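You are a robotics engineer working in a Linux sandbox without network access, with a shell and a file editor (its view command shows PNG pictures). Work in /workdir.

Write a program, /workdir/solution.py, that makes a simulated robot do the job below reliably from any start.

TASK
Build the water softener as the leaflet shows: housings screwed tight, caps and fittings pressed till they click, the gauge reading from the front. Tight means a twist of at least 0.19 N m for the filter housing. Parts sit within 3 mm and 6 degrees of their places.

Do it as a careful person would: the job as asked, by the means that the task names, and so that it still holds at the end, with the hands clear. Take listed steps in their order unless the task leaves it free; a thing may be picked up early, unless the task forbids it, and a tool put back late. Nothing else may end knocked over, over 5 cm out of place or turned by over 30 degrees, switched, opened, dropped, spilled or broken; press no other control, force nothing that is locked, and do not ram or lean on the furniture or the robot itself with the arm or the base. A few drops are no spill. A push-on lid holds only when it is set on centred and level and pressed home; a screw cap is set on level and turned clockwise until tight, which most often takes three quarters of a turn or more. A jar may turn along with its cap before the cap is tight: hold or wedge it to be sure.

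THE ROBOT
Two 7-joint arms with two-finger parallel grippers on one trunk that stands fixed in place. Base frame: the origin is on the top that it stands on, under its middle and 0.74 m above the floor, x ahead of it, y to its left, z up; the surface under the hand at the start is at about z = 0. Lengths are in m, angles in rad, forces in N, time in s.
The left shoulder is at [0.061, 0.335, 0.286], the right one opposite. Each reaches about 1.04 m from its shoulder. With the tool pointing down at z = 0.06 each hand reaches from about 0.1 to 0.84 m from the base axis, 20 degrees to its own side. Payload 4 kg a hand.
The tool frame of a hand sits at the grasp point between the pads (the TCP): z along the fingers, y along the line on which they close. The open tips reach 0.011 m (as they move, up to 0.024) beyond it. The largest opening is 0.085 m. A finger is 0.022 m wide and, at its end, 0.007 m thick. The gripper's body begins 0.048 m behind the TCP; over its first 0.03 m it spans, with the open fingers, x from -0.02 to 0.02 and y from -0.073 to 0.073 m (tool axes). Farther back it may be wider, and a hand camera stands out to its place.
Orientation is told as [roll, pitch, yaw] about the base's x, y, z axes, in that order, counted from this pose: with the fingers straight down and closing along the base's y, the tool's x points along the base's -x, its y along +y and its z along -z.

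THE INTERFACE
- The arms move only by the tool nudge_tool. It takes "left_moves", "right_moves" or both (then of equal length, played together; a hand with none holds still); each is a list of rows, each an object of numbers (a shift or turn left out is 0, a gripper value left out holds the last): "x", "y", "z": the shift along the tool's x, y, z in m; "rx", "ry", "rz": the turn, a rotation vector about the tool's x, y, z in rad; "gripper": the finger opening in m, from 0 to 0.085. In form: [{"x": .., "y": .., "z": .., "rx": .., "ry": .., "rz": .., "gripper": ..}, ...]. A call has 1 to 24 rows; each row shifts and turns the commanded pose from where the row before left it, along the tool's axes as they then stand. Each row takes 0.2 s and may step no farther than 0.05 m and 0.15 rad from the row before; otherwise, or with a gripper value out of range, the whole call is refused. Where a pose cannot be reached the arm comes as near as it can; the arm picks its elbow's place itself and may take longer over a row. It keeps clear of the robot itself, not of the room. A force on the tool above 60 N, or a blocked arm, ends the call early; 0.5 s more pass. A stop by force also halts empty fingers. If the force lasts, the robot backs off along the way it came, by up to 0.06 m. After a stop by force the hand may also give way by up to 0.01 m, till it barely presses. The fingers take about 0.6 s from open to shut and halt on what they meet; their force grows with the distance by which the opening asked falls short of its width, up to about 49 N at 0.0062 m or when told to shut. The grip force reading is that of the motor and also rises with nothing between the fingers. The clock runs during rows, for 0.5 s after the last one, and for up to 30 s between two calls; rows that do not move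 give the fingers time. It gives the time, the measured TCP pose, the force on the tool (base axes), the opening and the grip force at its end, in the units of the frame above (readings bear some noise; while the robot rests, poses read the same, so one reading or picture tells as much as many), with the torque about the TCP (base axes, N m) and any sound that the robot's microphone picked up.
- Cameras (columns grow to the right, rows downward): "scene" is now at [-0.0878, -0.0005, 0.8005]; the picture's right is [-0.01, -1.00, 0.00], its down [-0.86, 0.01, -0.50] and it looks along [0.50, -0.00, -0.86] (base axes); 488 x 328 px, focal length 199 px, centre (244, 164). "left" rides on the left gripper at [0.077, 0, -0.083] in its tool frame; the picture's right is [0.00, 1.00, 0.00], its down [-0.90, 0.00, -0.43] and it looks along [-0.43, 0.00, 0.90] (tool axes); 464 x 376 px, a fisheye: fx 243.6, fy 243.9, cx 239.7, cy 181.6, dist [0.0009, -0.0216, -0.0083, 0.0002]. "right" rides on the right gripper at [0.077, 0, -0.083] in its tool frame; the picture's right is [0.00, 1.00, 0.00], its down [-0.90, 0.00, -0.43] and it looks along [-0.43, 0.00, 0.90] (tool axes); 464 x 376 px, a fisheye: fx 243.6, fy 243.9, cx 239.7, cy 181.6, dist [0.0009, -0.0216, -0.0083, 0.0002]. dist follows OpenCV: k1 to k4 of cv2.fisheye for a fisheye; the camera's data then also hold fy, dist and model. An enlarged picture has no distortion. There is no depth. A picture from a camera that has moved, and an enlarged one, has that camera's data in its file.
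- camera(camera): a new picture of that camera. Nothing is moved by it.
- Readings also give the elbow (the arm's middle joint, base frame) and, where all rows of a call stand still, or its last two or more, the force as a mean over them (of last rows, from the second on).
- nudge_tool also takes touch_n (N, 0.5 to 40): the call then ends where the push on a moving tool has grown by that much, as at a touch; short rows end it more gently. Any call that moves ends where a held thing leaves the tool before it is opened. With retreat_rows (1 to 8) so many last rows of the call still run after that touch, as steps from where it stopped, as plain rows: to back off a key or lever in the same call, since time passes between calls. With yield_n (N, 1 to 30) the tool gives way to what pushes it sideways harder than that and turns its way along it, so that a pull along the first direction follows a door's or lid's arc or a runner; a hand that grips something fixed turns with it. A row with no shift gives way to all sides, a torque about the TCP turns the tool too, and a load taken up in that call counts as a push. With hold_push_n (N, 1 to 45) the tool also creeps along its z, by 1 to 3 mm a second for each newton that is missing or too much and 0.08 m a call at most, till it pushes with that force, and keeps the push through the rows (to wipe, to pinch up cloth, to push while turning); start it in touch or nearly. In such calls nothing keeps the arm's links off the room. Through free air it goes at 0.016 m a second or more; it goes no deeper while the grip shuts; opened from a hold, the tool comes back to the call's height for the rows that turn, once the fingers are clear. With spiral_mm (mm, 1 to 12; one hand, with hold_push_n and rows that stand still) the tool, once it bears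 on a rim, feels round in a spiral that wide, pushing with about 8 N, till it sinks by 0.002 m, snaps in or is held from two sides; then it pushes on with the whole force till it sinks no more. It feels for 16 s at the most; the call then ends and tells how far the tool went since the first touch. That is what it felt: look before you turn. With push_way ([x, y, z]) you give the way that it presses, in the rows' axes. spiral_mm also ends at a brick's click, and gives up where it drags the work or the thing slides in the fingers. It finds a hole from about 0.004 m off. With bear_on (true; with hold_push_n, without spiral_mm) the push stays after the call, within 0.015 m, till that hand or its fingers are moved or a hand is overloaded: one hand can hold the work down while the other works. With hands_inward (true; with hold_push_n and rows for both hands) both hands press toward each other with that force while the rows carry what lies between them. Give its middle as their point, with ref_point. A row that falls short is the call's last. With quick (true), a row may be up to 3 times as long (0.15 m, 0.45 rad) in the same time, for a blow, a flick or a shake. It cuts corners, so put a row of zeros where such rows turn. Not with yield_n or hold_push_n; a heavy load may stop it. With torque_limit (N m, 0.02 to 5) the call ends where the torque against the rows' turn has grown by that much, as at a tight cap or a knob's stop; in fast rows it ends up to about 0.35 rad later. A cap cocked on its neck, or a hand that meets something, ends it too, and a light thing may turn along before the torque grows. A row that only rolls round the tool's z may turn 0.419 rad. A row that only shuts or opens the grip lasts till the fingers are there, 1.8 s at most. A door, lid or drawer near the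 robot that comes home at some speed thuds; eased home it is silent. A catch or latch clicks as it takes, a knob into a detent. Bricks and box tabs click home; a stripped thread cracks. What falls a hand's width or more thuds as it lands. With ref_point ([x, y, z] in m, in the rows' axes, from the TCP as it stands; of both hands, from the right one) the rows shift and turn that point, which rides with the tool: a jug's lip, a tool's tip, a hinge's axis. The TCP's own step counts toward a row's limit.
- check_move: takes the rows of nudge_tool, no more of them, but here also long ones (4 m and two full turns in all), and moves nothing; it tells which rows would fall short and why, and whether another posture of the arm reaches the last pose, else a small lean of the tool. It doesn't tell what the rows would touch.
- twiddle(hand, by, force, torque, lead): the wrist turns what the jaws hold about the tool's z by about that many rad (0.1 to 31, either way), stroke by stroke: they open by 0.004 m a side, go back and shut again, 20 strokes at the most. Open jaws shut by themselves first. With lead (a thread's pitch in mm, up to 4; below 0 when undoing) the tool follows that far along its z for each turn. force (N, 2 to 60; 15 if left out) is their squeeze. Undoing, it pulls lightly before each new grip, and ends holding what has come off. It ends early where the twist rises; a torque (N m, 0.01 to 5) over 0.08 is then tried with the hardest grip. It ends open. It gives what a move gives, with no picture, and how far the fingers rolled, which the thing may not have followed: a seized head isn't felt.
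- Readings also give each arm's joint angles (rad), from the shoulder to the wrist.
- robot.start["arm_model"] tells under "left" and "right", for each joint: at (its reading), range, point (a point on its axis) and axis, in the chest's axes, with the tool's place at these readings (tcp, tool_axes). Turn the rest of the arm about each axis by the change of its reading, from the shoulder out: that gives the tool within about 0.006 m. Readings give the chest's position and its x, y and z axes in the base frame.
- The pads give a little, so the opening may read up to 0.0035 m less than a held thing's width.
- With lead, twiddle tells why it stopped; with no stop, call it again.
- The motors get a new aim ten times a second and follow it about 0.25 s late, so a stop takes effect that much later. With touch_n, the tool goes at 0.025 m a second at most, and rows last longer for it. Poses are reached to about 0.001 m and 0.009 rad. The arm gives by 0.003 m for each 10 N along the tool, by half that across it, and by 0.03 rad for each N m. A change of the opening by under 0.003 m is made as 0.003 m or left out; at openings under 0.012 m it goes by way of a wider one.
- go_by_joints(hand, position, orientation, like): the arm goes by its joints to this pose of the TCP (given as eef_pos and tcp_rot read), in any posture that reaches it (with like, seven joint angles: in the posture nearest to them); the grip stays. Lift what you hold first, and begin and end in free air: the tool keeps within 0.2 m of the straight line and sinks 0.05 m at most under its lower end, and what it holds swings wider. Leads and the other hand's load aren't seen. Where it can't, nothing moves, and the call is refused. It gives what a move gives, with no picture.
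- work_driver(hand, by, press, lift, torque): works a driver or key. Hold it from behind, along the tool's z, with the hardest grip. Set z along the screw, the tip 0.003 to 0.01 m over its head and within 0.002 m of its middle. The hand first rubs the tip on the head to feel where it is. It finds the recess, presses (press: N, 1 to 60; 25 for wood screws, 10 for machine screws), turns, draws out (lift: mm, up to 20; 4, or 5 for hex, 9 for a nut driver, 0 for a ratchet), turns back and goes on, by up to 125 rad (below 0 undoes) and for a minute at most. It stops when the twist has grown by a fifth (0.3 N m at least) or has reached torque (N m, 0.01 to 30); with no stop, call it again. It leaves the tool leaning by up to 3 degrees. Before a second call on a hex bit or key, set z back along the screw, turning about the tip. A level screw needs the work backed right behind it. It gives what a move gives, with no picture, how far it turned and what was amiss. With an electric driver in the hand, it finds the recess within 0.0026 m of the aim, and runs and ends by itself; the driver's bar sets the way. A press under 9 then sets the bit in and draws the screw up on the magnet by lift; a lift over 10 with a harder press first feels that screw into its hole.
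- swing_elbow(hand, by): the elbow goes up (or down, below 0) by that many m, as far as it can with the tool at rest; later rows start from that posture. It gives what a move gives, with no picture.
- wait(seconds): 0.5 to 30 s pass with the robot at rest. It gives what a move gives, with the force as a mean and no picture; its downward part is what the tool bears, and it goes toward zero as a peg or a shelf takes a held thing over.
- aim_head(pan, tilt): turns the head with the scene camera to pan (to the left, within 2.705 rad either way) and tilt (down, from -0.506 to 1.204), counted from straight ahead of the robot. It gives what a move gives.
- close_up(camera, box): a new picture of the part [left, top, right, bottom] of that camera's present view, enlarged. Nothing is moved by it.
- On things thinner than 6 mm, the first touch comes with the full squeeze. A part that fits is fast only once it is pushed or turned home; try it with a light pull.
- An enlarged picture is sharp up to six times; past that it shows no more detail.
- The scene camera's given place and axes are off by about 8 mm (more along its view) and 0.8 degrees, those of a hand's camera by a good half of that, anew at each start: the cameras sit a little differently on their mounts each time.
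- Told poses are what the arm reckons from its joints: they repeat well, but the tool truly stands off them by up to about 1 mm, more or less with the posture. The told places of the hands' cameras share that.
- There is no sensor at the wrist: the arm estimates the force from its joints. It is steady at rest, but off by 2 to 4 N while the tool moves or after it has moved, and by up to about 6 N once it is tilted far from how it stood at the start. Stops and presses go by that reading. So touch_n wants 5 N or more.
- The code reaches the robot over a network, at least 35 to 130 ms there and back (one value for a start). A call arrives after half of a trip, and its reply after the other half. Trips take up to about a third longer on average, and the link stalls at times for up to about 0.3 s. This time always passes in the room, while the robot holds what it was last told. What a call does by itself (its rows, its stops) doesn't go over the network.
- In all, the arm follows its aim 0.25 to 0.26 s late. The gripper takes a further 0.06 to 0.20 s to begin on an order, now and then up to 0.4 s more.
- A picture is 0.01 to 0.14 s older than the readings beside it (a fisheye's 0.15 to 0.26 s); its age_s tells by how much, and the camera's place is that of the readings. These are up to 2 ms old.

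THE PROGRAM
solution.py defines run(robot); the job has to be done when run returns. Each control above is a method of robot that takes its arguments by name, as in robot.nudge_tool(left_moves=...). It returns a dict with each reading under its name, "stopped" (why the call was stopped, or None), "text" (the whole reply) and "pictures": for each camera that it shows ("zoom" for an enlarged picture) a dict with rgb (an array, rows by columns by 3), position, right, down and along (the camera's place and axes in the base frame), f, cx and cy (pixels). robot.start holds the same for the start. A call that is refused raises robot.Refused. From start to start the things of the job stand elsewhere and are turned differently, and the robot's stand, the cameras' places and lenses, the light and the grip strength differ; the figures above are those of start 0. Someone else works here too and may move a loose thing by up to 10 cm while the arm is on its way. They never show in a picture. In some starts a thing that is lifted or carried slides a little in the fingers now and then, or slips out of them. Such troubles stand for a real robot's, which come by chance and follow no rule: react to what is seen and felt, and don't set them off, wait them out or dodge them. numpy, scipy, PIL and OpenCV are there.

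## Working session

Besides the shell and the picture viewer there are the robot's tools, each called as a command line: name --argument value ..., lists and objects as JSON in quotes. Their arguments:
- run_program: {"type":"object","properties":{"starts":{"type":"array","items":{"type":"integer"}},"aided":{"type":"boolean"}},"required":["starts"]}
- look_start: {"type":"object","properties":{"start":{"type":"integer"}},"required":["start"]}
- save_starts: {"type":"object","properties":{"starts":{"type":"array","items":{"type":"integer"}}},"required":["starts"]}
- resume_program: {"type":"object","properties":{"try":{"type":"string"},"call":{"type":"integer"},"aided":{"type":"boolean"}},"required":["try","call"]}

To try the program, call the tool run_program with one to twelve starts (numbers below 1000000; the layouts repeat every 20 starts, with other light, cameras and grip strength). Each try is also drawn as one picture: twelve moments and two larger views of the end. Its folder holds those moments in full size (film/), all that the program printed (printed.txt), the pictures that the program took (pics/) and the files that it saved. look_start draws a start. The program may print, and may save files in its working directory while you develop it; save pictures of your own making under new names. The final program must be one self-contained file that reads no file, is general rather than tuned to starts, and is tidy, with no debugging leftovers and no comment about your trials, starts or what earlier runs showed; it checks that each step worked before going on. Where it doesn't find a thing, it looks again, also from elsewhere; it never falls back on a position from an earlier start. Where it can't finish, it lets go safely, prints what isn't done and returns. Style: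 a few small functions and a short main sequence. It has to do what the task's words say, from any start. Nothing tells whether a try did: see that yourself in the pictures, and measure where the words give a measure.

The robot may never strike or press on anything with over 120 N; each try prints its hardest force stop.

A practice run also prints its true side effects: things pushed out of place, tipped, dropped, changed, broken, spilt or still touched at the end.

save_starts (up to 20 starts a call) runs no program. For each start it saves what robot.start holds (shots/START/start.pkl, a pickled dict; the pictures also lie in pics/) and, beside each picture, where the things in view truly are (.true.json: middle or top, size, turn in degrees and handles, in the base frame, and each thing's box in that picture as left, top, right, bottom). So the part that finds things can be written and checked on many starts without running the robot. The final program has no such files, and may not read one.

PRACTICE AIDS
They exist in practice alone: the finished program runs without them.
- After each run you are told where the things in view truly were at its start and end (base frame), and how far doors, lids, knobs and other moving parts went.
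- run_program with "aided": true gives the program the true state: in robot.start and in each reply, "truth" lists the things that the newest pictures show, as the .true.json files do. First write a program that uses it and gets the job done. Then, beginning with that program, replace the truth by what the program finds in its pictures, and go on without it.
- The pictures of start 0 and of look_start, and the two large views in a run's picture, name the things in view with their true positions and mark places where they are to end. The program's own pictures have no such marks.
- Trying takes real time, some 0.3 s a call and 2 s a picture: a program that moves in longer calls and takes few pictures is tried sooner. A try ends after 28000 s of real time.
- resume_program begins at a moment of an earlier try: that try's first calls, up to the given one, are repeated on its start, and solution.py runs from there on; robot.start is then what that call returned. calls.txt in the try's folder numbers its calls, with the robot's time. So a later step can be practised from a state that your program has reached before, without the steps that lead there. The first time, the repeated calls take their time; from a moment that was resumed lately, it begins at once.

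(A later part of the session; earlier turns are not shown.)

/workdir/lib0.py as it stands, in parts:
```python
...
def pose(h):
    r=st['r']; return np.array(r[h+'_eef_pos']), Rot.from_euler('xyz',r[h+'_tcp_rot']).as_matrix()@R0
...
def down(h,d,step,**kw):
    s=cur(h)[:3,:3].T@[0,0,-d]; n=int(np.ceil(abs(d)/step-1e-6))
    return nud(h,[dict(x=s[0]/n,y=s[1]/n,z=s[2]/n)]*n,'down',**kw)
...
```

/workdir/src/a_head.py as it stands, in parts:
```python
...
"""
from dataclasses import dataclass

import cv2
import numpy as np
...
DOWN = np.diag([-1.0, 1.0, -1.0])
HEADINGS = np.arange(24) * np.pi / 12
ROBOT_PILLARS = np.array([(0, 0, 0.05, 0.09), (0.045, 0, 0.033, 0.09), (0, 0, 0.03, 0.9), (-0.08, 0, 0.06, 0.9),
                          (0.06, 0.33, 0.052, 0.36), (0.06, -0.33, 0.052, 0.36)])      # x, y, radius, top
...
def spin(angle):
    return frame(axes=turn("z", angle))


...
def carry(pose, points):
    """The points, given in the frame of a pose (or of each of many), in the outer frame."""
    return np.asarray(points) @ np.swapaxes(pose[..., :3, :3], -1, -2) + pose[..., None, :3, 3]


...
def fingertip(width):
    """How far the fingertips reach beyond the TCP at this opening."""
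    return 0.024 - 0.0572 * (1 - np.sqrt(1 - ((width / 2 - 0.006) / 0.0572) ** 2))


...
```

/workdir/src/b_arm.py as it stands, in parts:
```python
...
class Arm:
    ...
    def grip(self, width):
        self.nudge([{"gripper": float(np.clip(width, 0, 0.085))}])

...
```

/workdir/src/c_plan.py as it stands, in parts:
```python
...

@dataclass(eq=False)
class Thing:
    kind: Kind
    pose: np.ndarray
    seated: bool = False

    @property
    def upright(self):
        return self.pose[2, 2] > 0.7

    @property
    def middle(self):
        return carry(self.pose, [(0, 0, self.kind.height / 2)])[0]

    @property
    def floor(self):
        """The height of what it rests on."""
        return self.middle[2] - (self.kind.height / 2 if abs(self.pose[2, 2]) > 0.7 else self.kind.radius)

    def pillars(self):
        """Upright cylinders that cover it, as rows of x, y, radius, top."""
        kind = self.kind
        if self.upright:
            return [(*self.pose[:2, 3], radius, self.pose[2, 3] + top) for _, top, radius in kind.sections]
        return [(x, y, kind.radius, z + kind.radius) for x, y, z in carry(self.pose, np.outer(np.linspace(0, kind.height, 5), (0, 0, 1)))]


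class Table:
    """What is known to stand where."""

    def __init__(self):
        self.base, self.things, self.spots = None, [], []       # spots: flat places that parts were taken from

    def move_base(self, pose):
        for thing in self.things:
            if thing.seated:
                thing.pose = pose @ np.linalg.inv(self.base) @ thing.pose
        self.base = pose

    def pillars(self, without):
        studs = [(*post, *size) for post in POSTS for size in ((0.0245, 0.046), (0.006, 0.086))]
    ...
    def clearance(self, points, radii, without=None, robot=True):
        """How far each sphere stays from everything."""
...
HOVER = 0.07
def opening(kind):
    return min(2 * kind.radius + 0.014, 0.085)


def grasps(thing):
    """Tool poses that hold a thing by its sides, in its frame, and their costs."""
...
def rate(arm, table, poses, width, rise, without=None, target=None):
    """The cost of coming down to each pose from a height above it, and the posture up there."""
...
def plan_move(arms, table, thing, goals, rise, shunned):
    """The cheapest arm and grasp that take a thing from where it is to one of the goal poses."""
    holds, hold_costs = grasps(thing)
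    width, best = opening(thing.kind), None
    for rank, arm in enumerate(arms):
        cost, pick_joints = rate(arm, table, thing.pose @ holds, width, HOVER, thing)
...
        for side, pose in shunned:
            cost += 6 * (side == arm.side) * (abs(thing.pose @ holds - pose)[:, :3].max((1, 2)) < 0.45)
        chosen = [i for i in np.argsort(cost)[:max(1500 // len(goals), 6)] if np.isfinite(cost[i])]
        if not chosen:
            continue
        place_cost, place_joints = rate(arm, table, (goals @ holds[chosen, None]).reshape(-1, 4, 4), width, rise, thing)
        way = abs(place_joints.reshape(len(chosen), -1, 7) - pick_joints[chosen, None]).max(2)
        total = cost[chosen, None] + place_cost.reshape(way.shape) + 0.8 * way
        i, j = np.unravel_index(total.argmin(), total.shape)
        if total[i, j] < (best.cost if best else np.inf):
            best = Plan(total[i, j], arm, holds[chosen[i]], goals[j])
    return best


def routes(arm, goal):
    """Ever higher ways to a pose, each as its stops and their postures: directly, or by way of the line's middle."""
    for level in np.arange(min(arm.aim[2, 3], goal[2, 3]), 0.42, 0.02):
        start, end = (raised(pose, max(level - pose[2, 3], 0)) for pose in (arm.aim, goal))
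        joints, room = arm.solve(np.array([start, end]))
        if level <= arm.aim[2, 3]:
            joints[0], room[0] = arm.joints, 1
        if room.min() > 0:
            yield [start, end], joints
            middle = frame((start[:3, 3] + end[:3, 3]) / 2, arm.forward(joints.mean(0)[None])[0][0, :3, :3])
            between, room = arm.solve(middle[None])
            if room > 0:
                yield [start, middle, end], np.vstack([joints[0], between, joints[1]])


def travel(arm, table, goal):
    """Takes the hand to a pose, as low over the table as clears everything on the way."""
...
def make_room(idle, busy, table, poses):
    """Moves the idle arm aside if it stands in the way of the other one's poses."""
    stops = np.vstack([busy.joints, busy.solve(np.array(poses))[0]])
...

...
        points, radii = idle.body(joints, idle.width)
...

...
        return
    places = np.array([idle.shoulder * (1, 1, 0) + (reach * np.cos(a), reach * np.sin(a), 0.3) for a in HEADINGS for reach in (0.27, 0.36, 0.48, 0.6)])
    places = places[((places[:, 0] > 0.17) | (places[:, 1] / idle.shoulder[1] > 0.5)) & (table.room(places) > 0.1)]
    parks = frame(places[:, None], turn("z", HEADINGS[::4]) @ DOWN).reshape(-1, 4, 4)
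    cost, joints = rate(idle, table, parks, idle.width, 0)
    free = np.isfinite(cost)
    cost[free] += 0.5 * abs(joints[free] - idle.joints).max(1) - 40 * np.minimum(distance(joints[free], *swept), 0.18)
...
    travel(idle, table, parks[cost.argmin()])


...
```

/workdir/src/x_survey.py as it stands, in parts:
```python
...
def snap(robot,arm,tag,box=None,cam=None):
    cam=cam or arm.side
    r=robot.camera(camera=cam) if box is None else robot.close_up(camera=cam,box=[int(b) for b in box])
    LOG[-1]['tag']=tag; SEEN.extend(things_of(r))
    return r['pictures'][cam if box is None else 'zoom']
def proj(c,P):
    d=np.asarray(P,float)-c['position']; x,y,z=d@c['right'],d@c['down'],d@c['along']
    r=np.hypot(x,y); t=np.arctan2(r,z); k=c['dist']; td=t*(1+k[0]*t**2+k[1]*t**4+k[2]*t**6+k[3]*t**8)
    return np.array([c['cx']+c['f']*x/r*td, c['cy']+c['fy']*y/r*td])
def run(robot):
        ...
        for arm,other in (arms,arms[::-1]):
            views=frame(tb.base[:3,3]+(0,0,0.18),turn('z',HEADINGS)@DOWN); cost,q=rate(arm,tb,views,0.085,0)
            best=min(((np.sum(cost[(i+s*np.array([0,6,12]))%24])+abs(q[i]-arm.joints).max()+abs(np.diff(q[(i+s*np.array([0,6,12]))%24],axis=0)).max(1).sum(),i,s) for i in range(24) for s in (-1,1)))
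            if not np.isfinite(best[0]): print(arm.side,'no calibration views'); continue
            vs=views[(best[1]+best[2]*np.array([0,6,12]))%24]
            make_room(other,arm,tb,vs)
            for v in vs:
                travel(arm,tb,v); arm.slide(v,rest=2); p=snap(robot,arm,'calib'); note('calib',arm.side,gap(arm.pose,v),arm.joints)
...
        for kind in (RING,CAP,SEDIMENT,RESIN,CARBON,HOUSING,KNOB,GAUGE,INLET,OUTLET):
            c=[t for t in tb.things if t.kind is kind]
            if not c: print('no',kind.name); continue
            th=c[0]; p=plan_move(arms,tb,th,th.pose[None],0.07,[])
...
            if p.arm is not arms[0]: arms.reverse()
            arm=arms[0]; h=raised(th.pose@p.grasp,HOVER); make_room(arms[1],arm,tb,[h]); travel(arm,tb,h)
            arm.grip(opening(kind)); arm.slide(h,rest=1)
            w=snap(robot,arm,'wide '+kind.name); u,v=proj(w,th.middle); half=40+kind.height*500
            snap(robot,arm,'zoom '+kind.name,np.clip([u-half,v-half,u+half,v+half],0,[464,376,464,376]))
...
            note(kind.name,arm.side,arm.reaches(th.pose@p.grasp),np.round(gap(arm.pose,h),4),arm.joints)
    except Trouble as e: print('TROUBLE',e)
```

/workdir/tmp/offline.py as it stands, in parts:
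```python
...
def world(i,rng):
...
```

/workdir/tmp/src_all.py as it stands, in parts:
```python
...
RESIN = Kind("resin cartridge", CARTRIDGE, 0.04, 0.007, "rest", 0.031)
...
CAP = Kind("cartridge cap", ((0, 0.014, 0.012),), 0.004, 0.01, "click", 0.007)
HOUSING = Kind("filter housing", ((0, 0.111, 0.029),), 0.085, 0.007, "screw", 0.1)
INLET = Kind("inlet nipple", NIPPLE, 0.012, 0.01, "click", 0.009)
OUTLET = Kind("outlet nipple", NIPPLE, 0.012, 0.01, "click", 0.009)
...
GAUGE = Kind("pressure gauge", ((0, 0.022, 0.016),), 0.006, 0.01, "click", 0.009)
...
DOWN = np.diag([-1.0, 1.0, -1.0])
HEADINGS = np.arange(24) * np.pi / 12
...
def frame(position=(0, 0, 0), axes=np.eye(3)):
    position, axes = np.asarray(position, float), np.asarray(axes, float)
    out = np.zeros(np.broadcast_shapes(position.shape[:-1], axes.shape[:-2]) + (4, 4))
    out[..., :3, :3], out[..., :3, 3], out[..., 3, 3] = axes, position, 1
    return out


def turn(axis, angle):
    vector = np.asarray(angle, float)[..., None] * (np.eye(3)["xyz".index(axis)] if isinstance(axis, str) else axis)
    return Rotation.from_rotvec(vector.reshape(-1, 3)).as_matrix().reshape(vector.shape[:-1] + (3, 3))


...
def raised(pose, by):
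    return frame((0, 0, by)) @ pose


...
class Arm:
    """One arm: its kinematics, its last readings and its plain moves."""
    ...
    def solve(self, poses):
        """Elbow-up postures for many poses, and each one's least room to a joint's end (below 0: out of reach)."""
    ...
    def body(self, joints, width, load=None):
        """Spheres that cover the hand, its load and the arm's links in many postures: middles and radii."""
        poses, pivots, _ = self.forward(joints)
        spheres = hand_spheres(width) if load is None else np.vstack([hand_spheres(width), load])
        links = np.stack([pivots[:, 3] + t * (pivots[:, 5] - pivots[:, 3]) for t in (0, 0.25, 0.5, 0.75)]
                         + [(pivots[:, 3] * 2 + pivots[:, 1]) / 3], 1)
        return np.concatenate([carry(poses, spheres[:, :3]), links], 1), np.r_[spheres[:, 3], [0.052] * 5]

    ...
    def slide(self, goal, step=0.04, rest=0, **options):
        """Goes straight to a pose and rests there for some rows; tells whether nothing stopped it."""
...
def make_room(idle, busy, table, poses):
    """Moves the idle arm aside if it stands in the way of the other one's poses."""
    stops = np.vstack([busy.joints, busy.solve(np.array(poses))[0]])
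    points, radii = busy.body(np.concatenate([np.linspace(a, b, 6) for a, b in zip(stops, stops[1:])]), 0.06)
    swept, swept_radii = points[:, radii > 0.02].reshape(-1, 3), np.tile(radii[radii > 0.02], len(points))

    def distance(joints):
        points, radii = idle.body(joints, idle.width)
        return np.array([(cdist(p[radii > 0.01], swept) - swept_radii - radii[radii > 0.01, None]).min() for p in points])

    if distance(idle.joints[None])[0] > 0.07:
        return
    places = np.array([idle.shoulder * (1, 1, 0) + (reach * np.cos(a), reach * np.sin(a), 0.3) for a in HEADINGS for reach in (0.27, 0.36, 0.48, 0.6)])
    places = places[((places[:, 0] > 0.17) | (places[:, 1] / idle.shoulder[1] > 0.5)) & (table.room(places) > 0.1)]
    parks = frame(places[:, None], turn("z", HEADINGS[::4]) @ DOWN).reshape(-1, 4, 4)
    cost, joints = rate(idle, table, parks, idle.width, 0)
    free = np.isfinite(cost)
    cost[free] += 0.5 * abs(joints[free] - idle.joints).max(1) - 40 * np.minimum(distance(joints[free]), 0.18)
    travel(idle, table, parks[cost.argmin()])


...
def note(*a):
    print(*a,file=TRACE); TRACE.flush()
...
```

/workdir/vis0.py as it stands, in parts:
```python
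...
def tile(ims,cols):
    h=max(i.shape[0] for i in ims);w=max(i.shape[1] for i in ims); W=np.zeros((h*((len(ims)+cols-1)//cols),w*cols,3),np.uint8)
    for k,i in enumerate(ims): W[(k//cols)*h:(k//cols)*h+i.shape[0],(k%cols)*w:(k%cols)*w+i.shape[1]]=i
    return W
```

View /workdir/tmp/a.png

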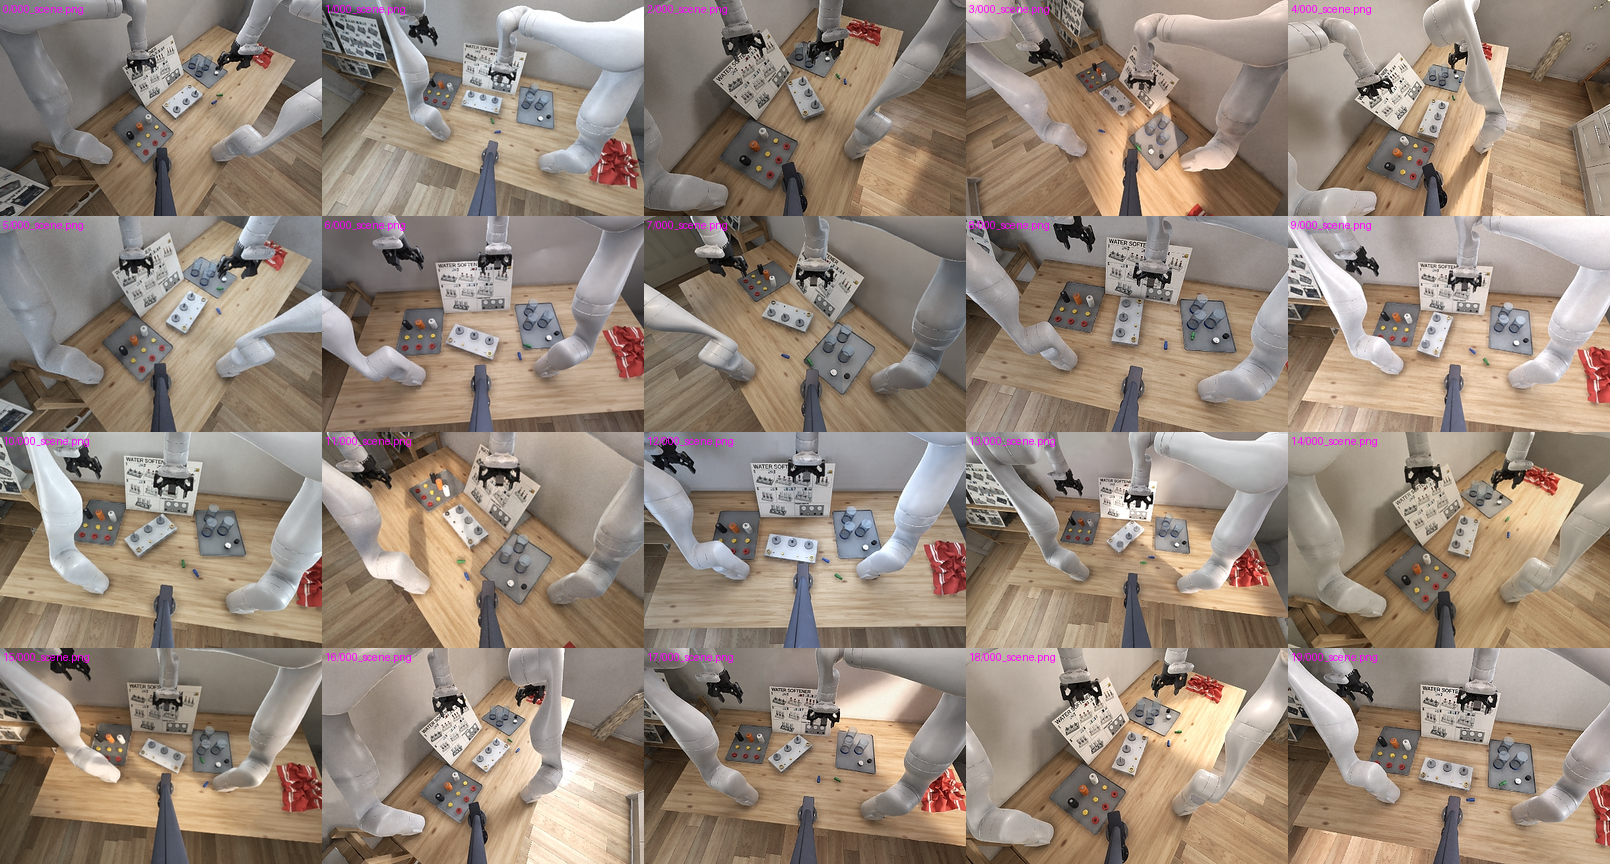

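```bash
cd /workdir && python - <<'E'
import re
s=open('src/c_plan.py').read()
s=s.replace("""        cost += hold_costs + 0.6 * abs(pick_joints - arm.joints).max(1) + 2.5 * rank
""","""        detour = np.linalg.norm(thing.middle - arm.shoulder) - np.linalg.norm(thing.middle - arms[1 - rank].shoulder)
        cost += hold_costs + 0.6 * abs(pick_joints - arm.joints).max(1) + 2.5 * rank + 25 * max(detour - 0.05, 0)
""")
s=s.replace("""    travel(idle, table, parks[cost.argmin()])
""","""    standing = busy.body(busy.joints[None], busy.width)
    for i in np.argsort(cost)[:min(free.sum(), 60)]:
        cost[i] -= 100 - 100 * max(0.04 - distance(np.linspace(idle.joints, joints[i], 8)[2:], *standing).min(), 0)
    travel(idle, table, parks[cost.argmin()])
""")
s=s.replace("""    points, radii = busy.body(np.concatenate([np.linspace(a, b, 6) for a, b in zip(stops, stops[1:])]), 0.06)
    swept, swept_radii = points[:, radii > 0.02].reshape(-1, 3), np.tile(radii[radii > 0.02], len(points))

    def distance(joints):
        points, radii = idle.body(joints, idle.width)
        return np.array([(cdist(p[radii > 0.01], swept) - swept_radii - radii[radii > 0.01, None]).min() for p in points])

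    if distance(idle.joints[None])[0] > 0.07:
""","""    swept = busy.body(np.concatenate([np.linspace(a, b, 6) for a, b in zip(stops, stops[1:])]), 0.06)

    def distance(joints, others, sizes):
        others, sizes = others[:, sizes > 0.02].reshape(-1, 3), np.tile(sizes[sizes > 0.02], len(others))
        points, radii = idle.body(joints, idle.width)
        return np.array([(cdist(p[radii > 0.01], others) - sizes - radii[radii > 0.01, None]).min() for p in points])

    if distance(idle.joints[None], *swept)[0] > 0.07:
""")
s=s.replace("np.minimum(distance(joints[free]), 0.18)","np.minimum(distance(joints[free], *swept), 0.18)")
open('src/c_plan.py','w').write(s)
s=open('src/x_survey.py').read()
s=s.replace("""            th=c[0]; p=plan_move(arms,tb,th,th.pose[None],0.07,[])
""","""            th=c[0]; p=plan_move(arms,tb,th,th.pose[None],0.07,[])
            if p is None: print('no plan',kind.name); continue
""")
s=s.replace("""            note(kind.name""","""            arm.slide(raised(h,-0.045),rest=1); w=snap(robot,arm,'low wide '+kind.name); u,v=proj(w,th.middle); half=50+kind.height*600
            snap(robot,arm,'low zoom '+kind.name,np.clip([u-half,v-half,u+half,v+half],0,[464,376,464,376]))
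            note(kind.name""")
s=s.replace("""        arms.reverse()
        for kind in""","""        for kinds in ((HOUSING,GAUGE),(INLET,OUTLET),(CAP,RESIN)):
            c=np.mean([t.middle for t in tb.things if t.kind in kinds],0); R=turn('z',HEADINGS)@DOWN; views=frame(c*(1,1,0)+(0,0,0.3)+0.05*R[:,:,0],R)
            arms.sort(key=lambda a:np.linalg.norm(a.shoulder-c)); arm=arms[0]; cost,q=rate(arm,tb,views,0.085,0); v=views[np.argmin(cost+abs(q-arm.joints).max(1))]
            if not np.isfinite(cost.min()): print('no view',kinds[0].name); continue
            make_room(arms[1],arm,tb,[v]); travel(arm,tb,v); arm.slide(v,rest=2); w=snap(robot,arm,'over'); u,v=proj(w,c)
            snap(robot,arm,'overzoom',np.clip([u-90,v-90,u+90,v+90],0,[464,376,464,376]))
        for kind in""")
open('src/x_survey.py','w').write(s)
E
cd tmp && time python mock.py
```

```text
0 123 {'leaf': 0.092, 'wall': 0.08, 'arm': 0.08}
1 122 {'leaf': 0.093, 'wall': 0.111, 'arm': 0.173}
2 151 {'leaf': 0.088, 'wall': 0.046, 'arm': 0.021}
3 133 {'leaf': 0.076, 'wall': 0.042, 'arm': 0.096}
4 121 {'leaf': 0.092, 'wall': 0.087, 'arm': 0.072}
5 125 {'leaf': 0.092, 'wall': 0.088, 'arm': 0.092}
6 154 {'leaf': 0.084, 'wall': 0.096, 'arm': 0.055}
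7 145 {'leaf': 0.075, 'wall': 0.051, 'arm': 0.041}
8 122 {'leaf': 0.091, 'wall': 0.119, 'arm': 0.091}
9 126 {'leaf': 0.093, 'wall': 0.131, 'arm': 0.146}
10 113 {'leaf': 0.093, 'wall': 0.146, 'arm': 0.125}
11 134 {'leaf': 0.074, 'wall': 0.051, 'arm': 0.121}
12 144 {'leaf': 0.059, 'wall': 0.075, 'arm': 0.063}
13 116 {'leaf': 0.093, 'wall': 0.147, 'arm': 0.077}
14 131 {'leaf': 0.089, 'wall': 0.081, 'arm': 0.08}
no view inlet nipple
no plan inlet nipple
no plan outlet nipple
15 127 {'leaf': 0.063, 'wall': 0.08, 'arm': 0.079}
16 120 {'leaf': 0.092, 'wall': 0.102, 'arm': 0.07}
17 115 {'leaf': 0.093, 'wall': 0.147, 'arm': 0.143}
18 126 {'leaf': 0.094, 'wall': 0.077, 'arm': 0.15}
19 140 {'leaf': 0.083, 'wall': 0.121, 'arm': 0.057}
real	0m18.716s
user	0m16.922s
sys	0m0.658s
```

```bash
cd /workdir/tmp && cat > dbg1.py <<'E'
from offline import *
r,tb=world(15,np.random.default_rng(0)); arms=[Arm(r,'left'),Arm(r,'right')]
print(tb.base[:3,3])
for t in tb.things: print(t.kind.name,t.middle)
for kind in (INLET,OUTLET):
  th=[t for t in tb.things if t.kind is kind][0]
  for yaw in np.arange(0,6.28,0.52):
    th.pose=frame(th.middle,turn('z',yaw)@turn('y',np.pi/2))@frame((0,0,-kind.height/2))
    h,c=grasps(th); out=[]
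    for a in arms:
        q,room=a.solve(th.pose@h); q2,room2=a.solve(raised(th.pose@h,HOVER)); cost,_=rate(a,tb,th.pose@h,opening(kind),HOVER,th)
        out.append((int((np.minimum(room,room2)>0.03).sum()),int(np.isfinite(cost).sum())))
    print(kind.name,round(yaw,1),out)
E
python dbg1.py
```

```text
[0.209 0.033 0.   ]
sealing ring [0.165 0.315 0.009]
sediment cartridge [0.295 0.315 0.04 ]
sealing ring [0.165 0.39  0.009]
resin cartridge [0.295 0.39  0.04 ]
sealing ring [0.165 0.465 0.009]
carbon cartridge [0.295 0.465 0.04 ]
cartridge cap [0.227 0.315 0.011]
filter housing [ 0.265 -0.22   0.059]
cartridge cap [0.227 0.39  0.011]
filter housing [ 0.275 -0.312  0.059]
cartridge cap [0.227 0.465 0.011]
filter housing [ 0.36  -0.245  0.059]
inlet nipple [ 0.048 -0.241  0.009]
outlet nipple [ 0.199 -0.222  0.013]
pressure gauge [ 0.175 -0.32   0.015]
blending knob [ 0.205 -0.378  0.014]
inlet nipple 0.0 [(20, 0), (6, 1)]
inlet nipple 0.5 [(18, 5), (4, 1)]
inlet nipple 1.0 [(12, 5), (4, 2)]
inlet nipple 1.6 [(7, 0), (4, 0)]
inlet nipple 2.1 [(13, 0), (4, 0)]
inlet nipple 2.6 [(18, 0), (4, 2)]
inlet nipple 3.1 [(20, 0), (5, 1)]
inlet nipple 3.6 [(18, 4), (4, 1)]
inlet nipple 4.2 [(13, 5), (3, 1)]
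inlet nipple 4.7 [(6, 0), (4, 1)]
inlet nipple 5.2 [(13, 0), (4, 0)]
inlet nipple 5.7 [(18, 0), (3, 1)]
inlet nipple 6.2 [(20, 0), (6, 1)]
outlet nipple 0.0 [(20, 3), (7, 0)]
outlet nipple 0.5 [(20, 0), (5, 0)]
outlet nipple 1.0 [(16, 0), (5, 0)]
outlet nipple 1.6 [(10, 0), (6, 0)]
outlet nipple 2.1 [(10, 7), (6, 1)]
outlet nipple 2.6 [(16, 2), (5, 0)]
outlet nipple 3.1 [(20, 2), (6, 0)]
outlet nipple 3.6 [(20, 0), (4, 0)]
outlet nipple 4.2 [(16, 0), (4, 0)]
outlet nipple 4.7 [(10, 0), (6, 0)]
outlet nipple 5.2 [(9, 5), (6, 1)]
outlet nipple 5.7 [(16, 2), (6, 0)]
outlet nipple 6.2 [(20, 3), (7, 0)]
```

```bash
cd /workdir && python - <<'E'
s=open('src/c_plan.py').read()
a=s.index('@dataclass(eq=False)'); b=s.index('class Table')
s=s[:a]+'''@dataclass(eq=False)
class Thing:
    kind: Kind
    pose: np.ndarray
    seated: bool = False

    @property
    def pitch(self):
        """0 if it stands upright, a quarter turn if it lies, half a turn if it is upside down."""
        return LYING * np.round(np.arccos(np.clip(self.pose[2, 2], -1, 1)) / LYING)

    @property
    def middle(self):
        return carry(self.pose, [(0, 0, self.kind.height / 2)])[0]

    @property
    def place(self):
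        """The point under its middle on which it rests."""
        return self.middle - (0, 0, self.kind.radius if self.pitch == LYING else self.kind.height / 2)

    def pillars(self):
        """Upright cylinders that cover it, as rows of x, y, radius, top."""
        kind = self.kind
        if self.pitch == 0:
            return [(*self.pose[:2, 3], radius, self.pose[2, 3] + top) for _, top, radius in kind.sections]
        axis = carry(self.pose, np.outer(np.linspace(0, kind.height, 5), (0, 0, 1)))
        return [(x, y, kind.radius, z + kind.radius * np.sin(self.pitch)) for x, y, z in axis]


def resting(kind, places, headings, pitch):
    """The poses of a part that rests on each of these places in each of these headings."""
    middles = np.reshape(places, (-1, 1, 3)) + (0, 0, kind.radius if pitch == LYING else kind.height / 2)
    return (frame(middles, turn("z", headings) @ turn("y", pitch)) @ frame((0, 0, -kind.height / 2))).reshape(-1, 4, 4)


'''+s[b:]
a=s.index('@dataclass\nclass Plan'); b=s.index('def routes')
s=s[:a]+'''@dataclass
class Plan:
    cost: float
    arm: Arm
    width: float            # of the part between the fingers
    grasp: np.ndarray       # the tool's pose in the part's frame
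    goal: np.ndarray        # the part's pose at the end


def opening(width):
    return min(width + 0.014, 0.085)


def pinches(point, width, headings, centred=False):
    """Tool poses in these headings and in several leans whose fingertips reach down to a point."""
    poses = []
    for lean in np.arange(7) * 0.15:
        out = 0.011 * np.cos(lean) if centred else np.clip(0.0015 / max(np.tan(lean), 1e-6), 0.003, 0.011)
        axes = turn("y", lean) @ DOWN
        pose = frame((out, 0, 0) - axes @ (-0.011, 0, fingertip(width)), axes) @ spin([0, np.pi][:1 + (lean > 0)])
        poses.append((frame(point, turn("z", headings))[:, None] @ pose).reshape(-1, 4, 4))
    return np.concatenate(poses)


def grasps(thing):
    """The ways to hold a thing, by its sides or by its ends: each as its width and its tool poses."""
    kind, across = thing.kind, 2 * thing.kind.radius
    if thing.pitch != LYING:
        return [(across, pinches(thing.place + (0, 0, kind.low), across, HEADINGS))]
    along = np.arctan2(thing.pose[1, 2], thing.pose[0, 2]) + HEADINGS[::12]
    flank = carry(thing.pose, [(0, 0, max(0.3 * kind.height, 0.0135))])[0] - (0, 0, min(kind.radius - 0.002, 0.011))
    ways = [(across, pinches(flank, across, along, True)), (kind.height, pinches(thing.middle, kind.height, along + np.pi / 2))]
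    return [way for way in ways if way[0] < 0.075]


def rate(arm, table, poses, width, rise, without=None):
    """The cost of coming down to each pose from a height above it, and the posture up there."""
    low, low_room = arm.solve(poses)
    high, high_room = arm.solve(raised(poses, rise))
    room, lean = np.minimum(low_room, high_room), np.arccos(np.clip(-poses[:, 2, 2], -1, 1))
    cost = 8 * np.maximum(0.25 - room, 0) + 3 * np.maximum(abs(high - low).max(1) - 0.5, 0) + 2 * lean + 0.5 * (lean > 0.1)
    cost[room < 0.03] = np.inf
    for some in np.array_split(np.flatnonzero(room >= 0.03), 1 + len(poses) // 300):
        if len(some):
            points, radii = arm.body(low[some], width)
            clear = table.clearance(points, radii, without)
            cost[some] += np.where(clear.min(1) > 0.0005, 0, np.inf) + (np.maximum(1 - clear[:, radii > 0] / 0.025, 0) ** 2).sum(1)
    return cost, high


def plan_move(arms, table, thing, goals, rise, shunned=()):
    """The cheapest arm and grasp that take a thing from where it is to one of the goal poses."""
    best = None
    for (rank, arm), (width, picks) in product(enumerate(arms), grasps(thing)):
        cost, pick_joints = rate(arm, table, picks, opening(width), HOVER, thing)
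        detour = np.linalg.norm(thing.middle - arm.shoulder) - np.linalg.norm(thing.middle - arms[1 - rank].shoulder)
        cost += 0.6 * abs(pick_joints - arm.joints).max(1) + 2.5 * rank + 25 * max(detour - 0.05, 0)
        for pose in shunned:
            cost += 12 * (abs(picks[:, :3, 1] @ pose[:3, 1]) > 0.9) * (np.linalg.norm(picks[:, :3, 3] - pose[:3, 3], axis=1) < 0.03)
        chosen = [i for i in np.argsort(cost)[:max(2000 // len(goals), 12)] if np.isfinite(cost[i])]
        if not chosen:
            continue
        holds = np.linalg.inv(thing.pose) @ picks[chosen]
        place_cost, place_joints = rate(arm, table, (goals @ holds[:, None]).reshape(-1, 4, 4), opening(width), rise, thing)
        way = abs(place_joints.reshape(len(chosen), -1, 7) - pick_joints[chosen, None]).max(2)
        total = cost[chosen, None] + place_cost.reshape(way.shape) + 0.8 * way
        i, j = np.unravel_index(total.argmin(), total.shape)
        if total[i, j] < (best.cost if best else np.inf):
            best = Plan(total[i, j], arm, width, holds[i], goals[j])
    return best


'''+s[b:]
open('src/c_plan.py','w').write(s)
s=open('src/a_head.py').read()
s=s.replace("from dataclasses import dataclass\n","from dataclasses import dataclass\nfrom itertools import product\n")
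s=s.replace("HEADINGS = np.arange(24) * np.pi / 12\n","HEADINGS, LYING = np.arange(24) * np.pi / 12, np.pi / 2\nHOVER = 0.07\n")
open('src/a_head.py','w').write(s)
s=open('src/x_survey.py').read()
s=s.replace("arm.grip(opening(kind))","arm.grip(opening(p.width))")
s=s.replace("th.pose[None],0.07,[])","th.pose[None],0.07)")
open('src/x_survey.py','w').write(s)
E
cd tmp && time python mock.py | tail -8; cd .. && cat src/a_head.py src/b_arm.py src/c_plan.py src/x_survey.py src/z_dev.py > solution.py
```

```text
13 116 {'leaf': 0.093, 'wall': 0.147, 'arm': 0.077}
14 125 {'leaf': 0.087, 'wall': 0.081, 'arm': 0.08}
no view inlet nipple
15 147 {'leaf': 0.063, 'wall': 0.08, 'arm': 0.079}
16 119 {'leaf': 0.092, 'wall': 0.102, 'arm': 0.07}
17 115 {'leaf': 0.093, 'wall': 0.147, 'arm': 0.143}
18 124 {'leaf': 0.094, 'wall': 0.077, 'arm': 0.15}
19 136 {'leaf': 0.083, 'wall': 0.121, 'arm': 0.057}
real	0m19.008s
user	0m18.034s
sys	0m0.459s
```

run_program --starts '[22,23,26,27,28,31,33,35]' --aided true

```text
start 22: the program ran to its end; ended at 145 s after 139 calls; force stops 0; side effects: none; picture: runs/018_start22/film.png
truly, at the start (base frame, m): softener base middle [0.433, -0.192, 0.043], turned -175.0 degrees; sealing ring middle [0.177, -0.014, 0.009], turned -45.0 degrees; sediment cartridge middle [0.269, 0.078, 0.041], turned -45.0 degrees; sealing ring middle [0.124, 0.039, 0.009], turned -45.0 degrees; resin cartridge middle [0.216, 0.131, 0.041], turned -45.0 degrees; sealing ring middle [0.071, 0.092, 0.009], turned -45.0 degrees; carbon cartridge middle [0.163, 0.184, 0.041], turned -45.0 degrees; cartridge cap middle [0.221, 0.03, 0.011], turned -45.0 degrees; filter housing middle [0.685, -0.311, 0.06], turned -48.0 degrees; cartridge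 cap middle [0.168, 0.083, 0.011], turned -45.0 degrees; filter housing middle [0.754, -0.373, 0.06], turned -48.0 degrees; cartridge cap middle [0.115, 0.136, 0.011], turned -45.0 degrees; filter housing middle [0.773, -0.266, 0.06], turned -48.0 degrees; inlet nipple middle [0.47, -0.479, 0.009], turned -19.0 degrees; outlet nipple middle [0.523, -0.454, 0.009], turned -176.0 degrees; pressure gauge middle [0.684, -0.445, 0.015], turned -48.0 degrees
truly, at the end (base frame, m): softener base middle [0.433, -0.192, 0.043], turned -175.0 degrees; sealing ring middle [0.177, -0.014, 0.009], turned -45.0 degrees; sediment cartridge middle [0.269, 0.078, 0.041], turned -45.0 degrees; sealing ring middle [0.124, 0.039, 0.009], turned -45.0 degrees; resin cartridge middle [0.216, 0.131, 0.041], turned -45.0 degrees; sealing ring middle [0.071, 0.092, 0.009], turned -45.0 degrees; carbon cartridge middle [0.163, 0.184, 0.041], turned -45.0 degrees; cartridge cap middle [0.221, 0.03, 0.011], turned -45.0 degrees; filter housing middle [0.685, -0.311, 0.06], turned -48.0 degrees; cartridge cap middle [0.168, 0.083, 0.011], turned -45.0 degrees; filter housing middle [0.754, -0.373, 0.06], turned -48.0 degrees; cartridge cap middle [0.115, 0.136, 0.011], turned -45.0 degrees; filter housing middle [0.773, -0.266, 0.06], turned -48.0 degrees; inlet nipple middle [0.47, -0.479, 0.009], turned -19.0 degrees; outlet nipple middle [0.523, -0.454, 0.009], turned -176.0 degrees; pressure gauge middle [0.684, -0.445, 0.015], turned -48.0 degrees

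start 23: the program ran to its end; ended at 146 s after 141 calls; force stops 0; side effects: none; picture: runs/018_start23/film.png
truly, at the start (base frame, m): softener base middle [0.444, 0.158, 0.043], turned 48.0 degrees; sealing ring middle [0.552, 0.389, 0.009], turned -135.0 degrees; sediment cartridge middle [0.643, 0.297, 0.041], turned -135.0 degrees; sealing ring middle [0.605, 0.442, 0.009], turned -135.0 degrees; resin cartridge middle [0.697, 0.35, 0.041], turned -135.0 degrees; sealing ring middle [0.658, 0.495, 0.009], turned -135.0 degrees; carbon cartridge middle [0.75, 0.403, 0.041], turned -135.0 degrees; cartridge cap middle [0.595, 0.345, 0.011], turned -135.0 degrees; filter housing middle [0.224, -0.099, 0.06], turned -133.0 degrees; cartridge cap middle [0.648, 0.398, 0.011], turned -135.0 degrees; filter housing middle [0.169, -0.173, 0.06], turned -133.0 degrees; cartridge cap middle [0.701, 0.451, 0.011], turned -135.0 degrees; filter housing middle [0.277, -0.182, 0.06], turned -133.0 degrees; inlet nipple middle [0.185, 0.216, 0.009], turned -100.0 degrees; outlet nipple middle [0.108, -0.033, 0.013], turned 48.0 degrees; pressure gauge middle [0.09, -0.111, 0.015], turned -133.0 degrees
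truly, at the end (base frame, m): softener base middle [0.444, 0.158, 0.043], turned 48.0 degrees; filter housing middle [0.224, -0.099, 0.06], turned -133.0 degrees; filter housing middle [0.169, -0.173, 0.06], turned -133.0 degrees; filter housing middle [0.277, -0.182, 0.06], turned -133.0 degrees; inlet nipple middle [0.185, 0.216, 0.009], turned -100.0 degrees; outlet nipple middle [0.108, -0.033, 0.013], turned 48.0 degrees; pressure gauge middle [0.09, -0.111, 0.015], turned -133.0 degrees; blending knob middle [0.073, -0.174, 0.014], turned -133.0 degrees; parts tray middle [0.184, -0.157, 0.006], turned -133.0 degrees; tea towel middle [-0.294, -0.342, 0.012], its own corners [[-0.297, -0.143, 0.001], [-0.456, -0.328, 0.001], [-0.294, -0.523, 0.001], [-0.132, -0.357, 0.001]], 48% lying open

start 26: the program ran to its end; ended at 131 s after 125 calls; force stops 0; side effects: none; picture: runs/018_start26/film.png
truly, at the start (base frame, m): softener base middle [0.228, 0.036, 0.043], turned -114.0 degrees; sealing ring middle [0.215, 0.265, 0.009], turned -90.0 degrees; sediment cartridge middle [0.345, 0.265, 0.041], turned -90.0 degrees; sealing ring middle [0.215, 0.34, 0.009], turned -90.0 degrees; resin cartridge middle [0.345, 0.34, 0.041], turned -90.0 degrees; sealing ring middle [0.215, 0.415, 0.009], turned -90.0 degrees; carbon cartridge middle [0.345, 0.415, 0.041], turned -90.0 degrees; cartridge cap middle [0.277, 0.265, 0.011], turned -90.0 degrees; filter housing middle [0.311, -0.3, 0.06], turned -90.0 degrees; cartridge cap middle [0.277, 0.34, 0.011], turned -90.0 degrees; filter housing middle [0.321, -0.392, 0.06], turned -90.0 degrees; cartridge cap middle [0.277, 0.415, 0.011], turned -90.0 degrees; filter housing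 middle [0.406, -0.325, 0.06], turned -90.0 degrees; inlet nipple middle [0.129, -0.218, 0.009], turned -174.0 degrees; outlet nipple middle [0.186, -0.271, 0.013], turned 69.0 degrees; pressure gauge middle [0.221, -0.4, 0.015], turned -90.0 degrees
truly, at the end (base frame, m): softener base middle [0.228, 0.036, 0.043], turned -114.0 degrees; sealing ring middle [0.215, 0.265, 0.009], turned -90.0 degrees; sediment cartridge middle [0.345, 0.265, 0.041], turned -90.0 degrees; sealing ring middle [0.215, 0.34, 0.009], turned -90.0 degrees; resin cartridge middle [0.345, 0.34, 0.041], turned -90.0 degrees; sealing ring middle [0.215, 0.415, 0.009], turned -90.0 degrees; carbon cartridge middle [0.345, 0.415, 0.041], turned -90.0 degrees; filter housing middle [0.311, -0.3, 0.06], turned -90.0 degrees; cartridge cap middle [0.277, 0.34, 0.011], turned -90.0 degrees; filter housing middle [0.321, -0.392, 0.06], turned -90.0 degrees; cartridge cap middle [0.277, 0.415, 0.011], turned -90.0 degrees; filter housing middle [0.406, -0.325, 0.06], turned -90.0 degrees; inlet nipple middle [0.129, -0.218, 0.009], turned -174.0 degrees; outlet nipple middle [0.186, -0.271, 0.013], turned 69.0 degrees; pressure gauge middle [0.221, -0.4, 0.015], turned -90.0 degrees; blending knob middle [0.251, -0.458, 0.014], turned -90.0 degrees
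TROUBLE the arm did not get there

start 27: the program ran to its end; ended at 135 s after 140 calls; force stops 0; side effects: none; picture: runs/018_start27/film.png
truly, at the start (base frame, m): softener base middle [0.393, 0.164, 0.043], turned 72.0 degrees; sealing ring middle [0.552, 0.389, 0.009], turned -135.0 degrees; sediment cartridge middle [0.643, 0.297, 0.041], turned -135.0 degrees; sealing ring middle [0.605, 0.442, 0.009], turned -135.0 degrees; resin cartridge middle [0.697, 0.35, 0.041], turned -135.0 degrees; sealing ring middle [0.658, 0.495, 0.009], turned -135.0 degrees; carbon cartridge middle [0.75, 0.403, 0.041], turned -135.0 degrees; cartridge cap middle [0.595, 0.345, 0.011], turned -135.0 degrees; filter housing middle [0.219, -0.078, 0.06], turned -126.0 degrees; cartridge cap middle [0.648, 0.398, 0.011], turned -135.0 degrees; filter housing middle [0.173, -0.158, 0.06], turned -126.0 degrees; cartridge cap middle [0.701, 0.451, 0.011], turned -135.0 degrees; filter housing middle [0.281, -0.154, 0.06], turned -126.0 degrees; inlet nipple middle [0.152, 0.144, 0.009], turned 76.0 degrees; outlet nipple middle [0.132, 0.013, 0.012], turned -50.0 degrees; pressure gauge middle [0.087, -0.105, 0.015], turned -126.0 degrees
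truly, at the end (base frame, m): softener base middle [0.393, 0.164, 0.043], turned 72.0 degrees; filter housing middle [0.219, -0.078, 0.06], turned -126.0 degrees; filter housing middle [0.173, -0.158, 0.06], turned -126.0 degrees; filter housing middle [0.281, -0.154, 0.06], turned -126.0 degrees; inlet nipple middle [0.152, 0.144, 0.009], turned 76.0 degrees; outlet nipple middle [0.132, 0.013, 0.012], turned -50.0 degrees; pressure gauge middle [0.087, -0.105, 0.015], turned -126.0 degrees; blending knob middle [0.077, -0.169, 0.014], turned -126.0 degrees; parts tray middle [0.186, -0.14, 0.006], turned -126.0 degrees; tea towel middle [-0.294, -0.342, 0.012], its own corners [[-0.297, -0.143, 0.001], [-0.456, -0.328, 0.001], [-0.294, -0.523, 0.001], [-0.132, -0.357, 0.001]], 48% lying open

start 28: the program ran to its end; ended at 131 s after 143 calls; force stops 0; side effects: none; picture: runs/018_start28/film.png
truly, at the start (base frame, m): softener base middle [0.33, 0.085, 0.043], turned 3.0 degrees; sealing ring middle [0.265, 0.315, 0.009], turned -90.0 degrees; sediment cartridge middle [0.395, 0.315, 0.041], turned -90.0 degrees; sealing ring middle [0.265, 0.39, 0.009], turned -90.0 degrees; resin cartridge middle [0.395, 0.39, 0.041], turned -90.0 degrees; sealing ring middle [0.265, 0.465, 0.009], turned -90.0 degrees; carbon cartridge middle [0.395, 0.465, 0.041], turned -90.0 degrees; cartridge cap middle [0.327, 0.315, 0.011], turned -90.0 degrees; filter housing middle [0.376, -0.253, 0.06], turned -82.0 degrees; cartridge cap middle [0.327, 0.39, 0.011], turned -90.0 degrees; filter housing middle [0.399, -0.342, 0.06], turned -82.0 degrees; cartridge cap middle [0.327, 0.465, 0.011], turned -90.0 degrees; filter housing middle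 [0.473, -0.264, 0.06], turned -82.0 degrees; inlet nipple middle [0.231, -0.124, 0.009], turned 3.0 degrees; outlet nipple middle [0.305, -0.254, 0.013], turned 169.0 degrees; pressure gauge middle [0.301, -0.364, 0.015], turned -82.0 degrees
truly, at the end (base frame, m): softener base middle [0.33, 0.085, 0.043], turned 3.0 degrees; sealing ring middle [0.265, 0.315, 0.009], turned -90.0 degrees; sediment cartridge middle [0.395, 0.315, 0.041], turned -90.0 degrees; sealing ring middle [0.265, 0.39, 0.009], turned -90.0 degrees; sealing ring middle [0.265, 0.465, 0.009], turned -90.0 degrees; carbon cartridge middle [0.395, 0.465, 0.041], turned -90.0 degrees; filter housing middle [0.376, -0.253, 0.06], turned -82.0 degrees; cartridge cap middle [0.327, 0.39, 0.011], turned -90.0 degrees; filter housing middle [0.399, -0.342, 0.06], turned -82.0 degrees; cartridge cap middle [0.327, 0.465, 0.011], turned -90.0 degrees; filter housing middle [0.473, -0.264, 0.06], turned -82.0 degrees; inlet nipple middle [0.231, -0.124, 0.009], turned 3.0 degrees; outlet nipple middle [0.305, -0.254, 0.013], turned 169.0 degrees; pressure gauge middle [0.301, -0.364, 0.015], turned -82.0 degrees; blending knob middle [0.339, -0.418, 0.014], turned -82.0 degrees; parts tray middle [0.396, -0.32, 0.006], turned -82.0 degrees

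start 31: the program ran to its end; ended at 129 s after 140 calls; force stops 0; side effects: none; picture: runs/018_start31/film.png
truly, at the start (base frame, m): softener base middle [0.407, 0.151, 0.043], turned -138.0 degrees; sealing ring middle [0.552, 0.389, 0.009], turned -135.0 degrees; sediment cartridge middle [0.643, 0.297, 0.041], turned -135.0 degrees; sealing ring middle [0.605, 0.442, 0.009], turned -135.0 degrees; resin cartridge middle [0.697, 0.35, 0.041], turned -135.0 degrees; sealing ring middle [0.658, 0.495, 0.009], turned -135.0 degrees; carbon cartridge middle [0.75, 0.403, 0.041], turned -135.0 degrees; cartridge cap middle [0.595, 0.345, 0.011], turned -135.0 degrees; filter housing middle [0.22, -0.079, 0.06], turned -126.0 degrees; cartridge cap middle [0.648, 0.398, 0.011], turned -135.0 degrees; filter housing middle [0.175, -0.159, 0.06], turned -126.0 degrees; cartridge cap middle [0.701, 0.451, 0.011], turned -135.0 degrees; filter housing middle [0.283, -0.155, 0.06], turned -126.0 degrees; inlet nipple middle [0.11, 0.108, 0.009], turned -150.0 degrees; outlet nipple middle [0.187, 0.145, 0.009], turned -84.0 degrees; pressure gauge middle [0.089, -0.107, 0.015], turned -126.0 degrees
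truly, at the end (base frame, m): softener base middle [0.407, 0.151, 0.043], turned -138.0 degrees; sealing ring middle [0.552, 0.389, 0.009], turned -135.0 degrees; sealing ring middle [0.605, 0.442, 0.009], turned -135.0 degrees; sealing ring middle [0.658, 0.495, 0.009], turned -135.0 degrees; carbon cartridge middle [0.75, 0.403, 0.041], turned -135.0 degrees; cartridge cap middle [0.595, 0.345, 0.011], turned -135.0 degrees; filter housing middle [0.22, -0.079, 0.06], turned -126.0 degrees; cartridge cap middle [0.648, 0.398, 0.011], turned -135.0 degrees; filter housing middle [0.175, -0.159, 0.06], turned -126.0 degrees; cartridge cap middle [0.701, 0.451, 0.011], turned -135.0 degrees; filter housing middle [0.283, -0.155, 0.06], turned -126.0 degrees; inlet nipple middle [0.11, 0.108, 0.009], turned -150.0 degrees; outlet nipple middle [0.187, 0.145, 0.009], turned -84.0 degrees; pressure gauge middle [0.089, -0.107, 0.015], turned -126.0 degrees; blending knob middle [0.079, -0.171, 0.014], turned -126.0 degrees; parts tray middle [0.187, -0.141, 0.006], turned -126.0 degrees

start 33: the program ran to its end; ended at 128 s after 136 calls; force stops 0; side effects: none; picture: runs/018_start33/film.png
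truly, at the start (base frame, m): softener base middle [0.372, 0.075, 0.043], turned 142.0 degrees; sealing ring middle [0.315, 0.365, 0.009], turned -90.0 degrees; sediment cartridge middle [0.445, 0.365, 0.041], turned -90.0 degrees; sealing ring middle [0.315, 0.44, 0.009], turned -90.0 degrees; resin cartridge middle [0.445, 0.44, 0.041], turned -90.0 degrees; sealing ring middle [0.315, 0.515, 0.009], turned -90.0 degrees; carbon cartridge middle [0.445, 0.515, 0.041], turned -90.0 degrees; cartridge cap middle [0.377, 0.365, 0.011], turned -90.0 degrees; filter housing middle [0.426, -0.202, 0.06], turned -92.0 degrees; cartridge cap middle [0.377, 0.44, 0.011], turned -90.0 degrees; filter housing middle [0.433, -0.295, 0.06], turned -92.0 degrees; cartridge cap middle [0.377, 0.515, 0.011], turned -90.0 degrees; filter housing middle [0.52, -0.231, 0.06], turned -92.0 degrees; inlet nipple middle [0.222, -0.119, 0.009], turned 92.0 degrees; outlet nipple middle [0.175, -0.068, 0.009], turned -89.0 degrees; pressure gauge middle [0.332, -0.299, 0.015], turned -92.0 degrees
truly, at the end (base frame, m): softener base middle [0.372, 0.075, 0.043], turned 142.0 degrees; sealing ring middle [0.342, 0.38, 0.009], turned -86.0 degrees; sediment cartridge middle [0.445, 0.365, 0.041], turned -90.0 degrees; sealing ring middle [0.315, 0.44, 0.009], turned -90.0 degrees; resin cartridge middle [0.445, 0.44, 0.041], turned -90.0 degrees; sealing ring middle [0.315, 0.515, 0.009], turned -90.0 degrees; carbon cartridge middle [0.445, 0.515, 0.041], turned -90.0 degrees; cartridge cap middle [0.377, 0.365, 0.011], turned -90.0 degrees; filter housing middle [0.426, -0.202, 0.06], turned -92.0 degrees; cartridge cap middle [0.377, 0.44, 0.011], turned -90.0 degrees; filter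 housing middle [0.433, -0.295, 0.06], turned -92.0 degrees; filter housing middle [0.52, -0.231, 0.06], turned -92.0 degrees; inlet nipple middle [0.222, -0.119, 0.009], turned 92.0 degrees; outlet nipple middle [0.175, -0.068, 0.009], turned -89.0 degrees; pressure gauge middle [0.332, -0.299, 0.015], turned -92.0 degrees; blending knob middle [0.361, -0.358, 0.014], turned -92.0 degrees

start 35: the program ran to its end; ended at 151 s after 138 calls; force stops 0; side effects: none; picture: runs/018_start35/film.png
truly, at the start (base frame, m): softener base middle [0.209, 0.033, 0.043], turned -112.0 degrees; sealing ring middle [0.165, 0.315, 0.009], turned -90.0 degrees; sediment cartridge middle [0.295, 0.315, 0.041], turned -90.0 degrees; sealing ring middle [0.165, 0.39, 0.009], turned -90.0 degrees; resin cartridge middle [0.295, 0.39, 0.041], turned -90.0 degrees; sealing ring middle [0.165, 0.465, 0.009], turned -90.0 degrees; carbon cartridge middle [0.295, 0.465, 0.041], turned -90.0 degrees; cartridge cap middle [0.227, 0.315, 0.011], turned -90.0 degrees; filter housing middle [0.265, -0.22, 0.06], turned -90.0 degrees; cartridge cap middle [0.227, 0.39, 0.011], turned -90.0 degrees; filter housing middle [0.275, -0.312, 0.06], turned -90.0 degrees; cartridge cap middle [0.227, 0.465, 0.011], turned -90.0 degrees; filter housing middle [0.36, -0.245, 0.06], turned -90.0 degrees; inlet nipple middle [0.048, -0.241, 0.009], turned -38.0 degrees; outlet nipple middle [0.199, -0.222, 0.013], turned 28.0 degrees; pressure gauge middle [0.175, -0.32, 0.015], turned -90.0 degrees
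truly, at the end (base frame, m): softener base middle [0.209, 0.033, 0.043], turned -112.0 degrees; sealing ring middle [0.165, 0.315, 0.009], turned -90.0 degrees; sediment cartridge middle [0.295, 0.315, 0.041], turned -90.0 degrees; sealing ring middle [0.165, 0.39, 0.009], turned -90.0 degrees; resin cartridge middle [0.295, 0.39, 0.041], turned -90.0 degrees; carbon cartridge middle [0.295, 0.465, 0.041], turned -90.0 degrees; cartridge cap middle [0.227, 0.315, 0.011], turned -90.0 degrees; filter housing middle [0.265, -0.22, 0.06], turned -90.0 degrees; cartridge cap middle [0.227, 0.39, 0.011], turned -90.0 degrees; filter housing middle [0.275, -0.312, 0.06], turned -90.0 degrees; cartridge cap middle [0.227, 0.465, 0.011], turned -90.0 degrees; filter housing middle [0.36, -0.245, 0.06], turned -90.0 degrees; inlet nipple middle [0.048, -0.241, 0.009], turned -38.0 degrees; outlet nipple middle [0.199, -0.222, 0.013], turned 28.0 degrees; pressure gauge middle [0.175, -0.32, 0.015], turned -90.0 degrees; blending knob middle [0.205, -0.378, 0.014], turned -90.0 degrees
no view inlet nipple
TROUBLE the arm did not get there
```

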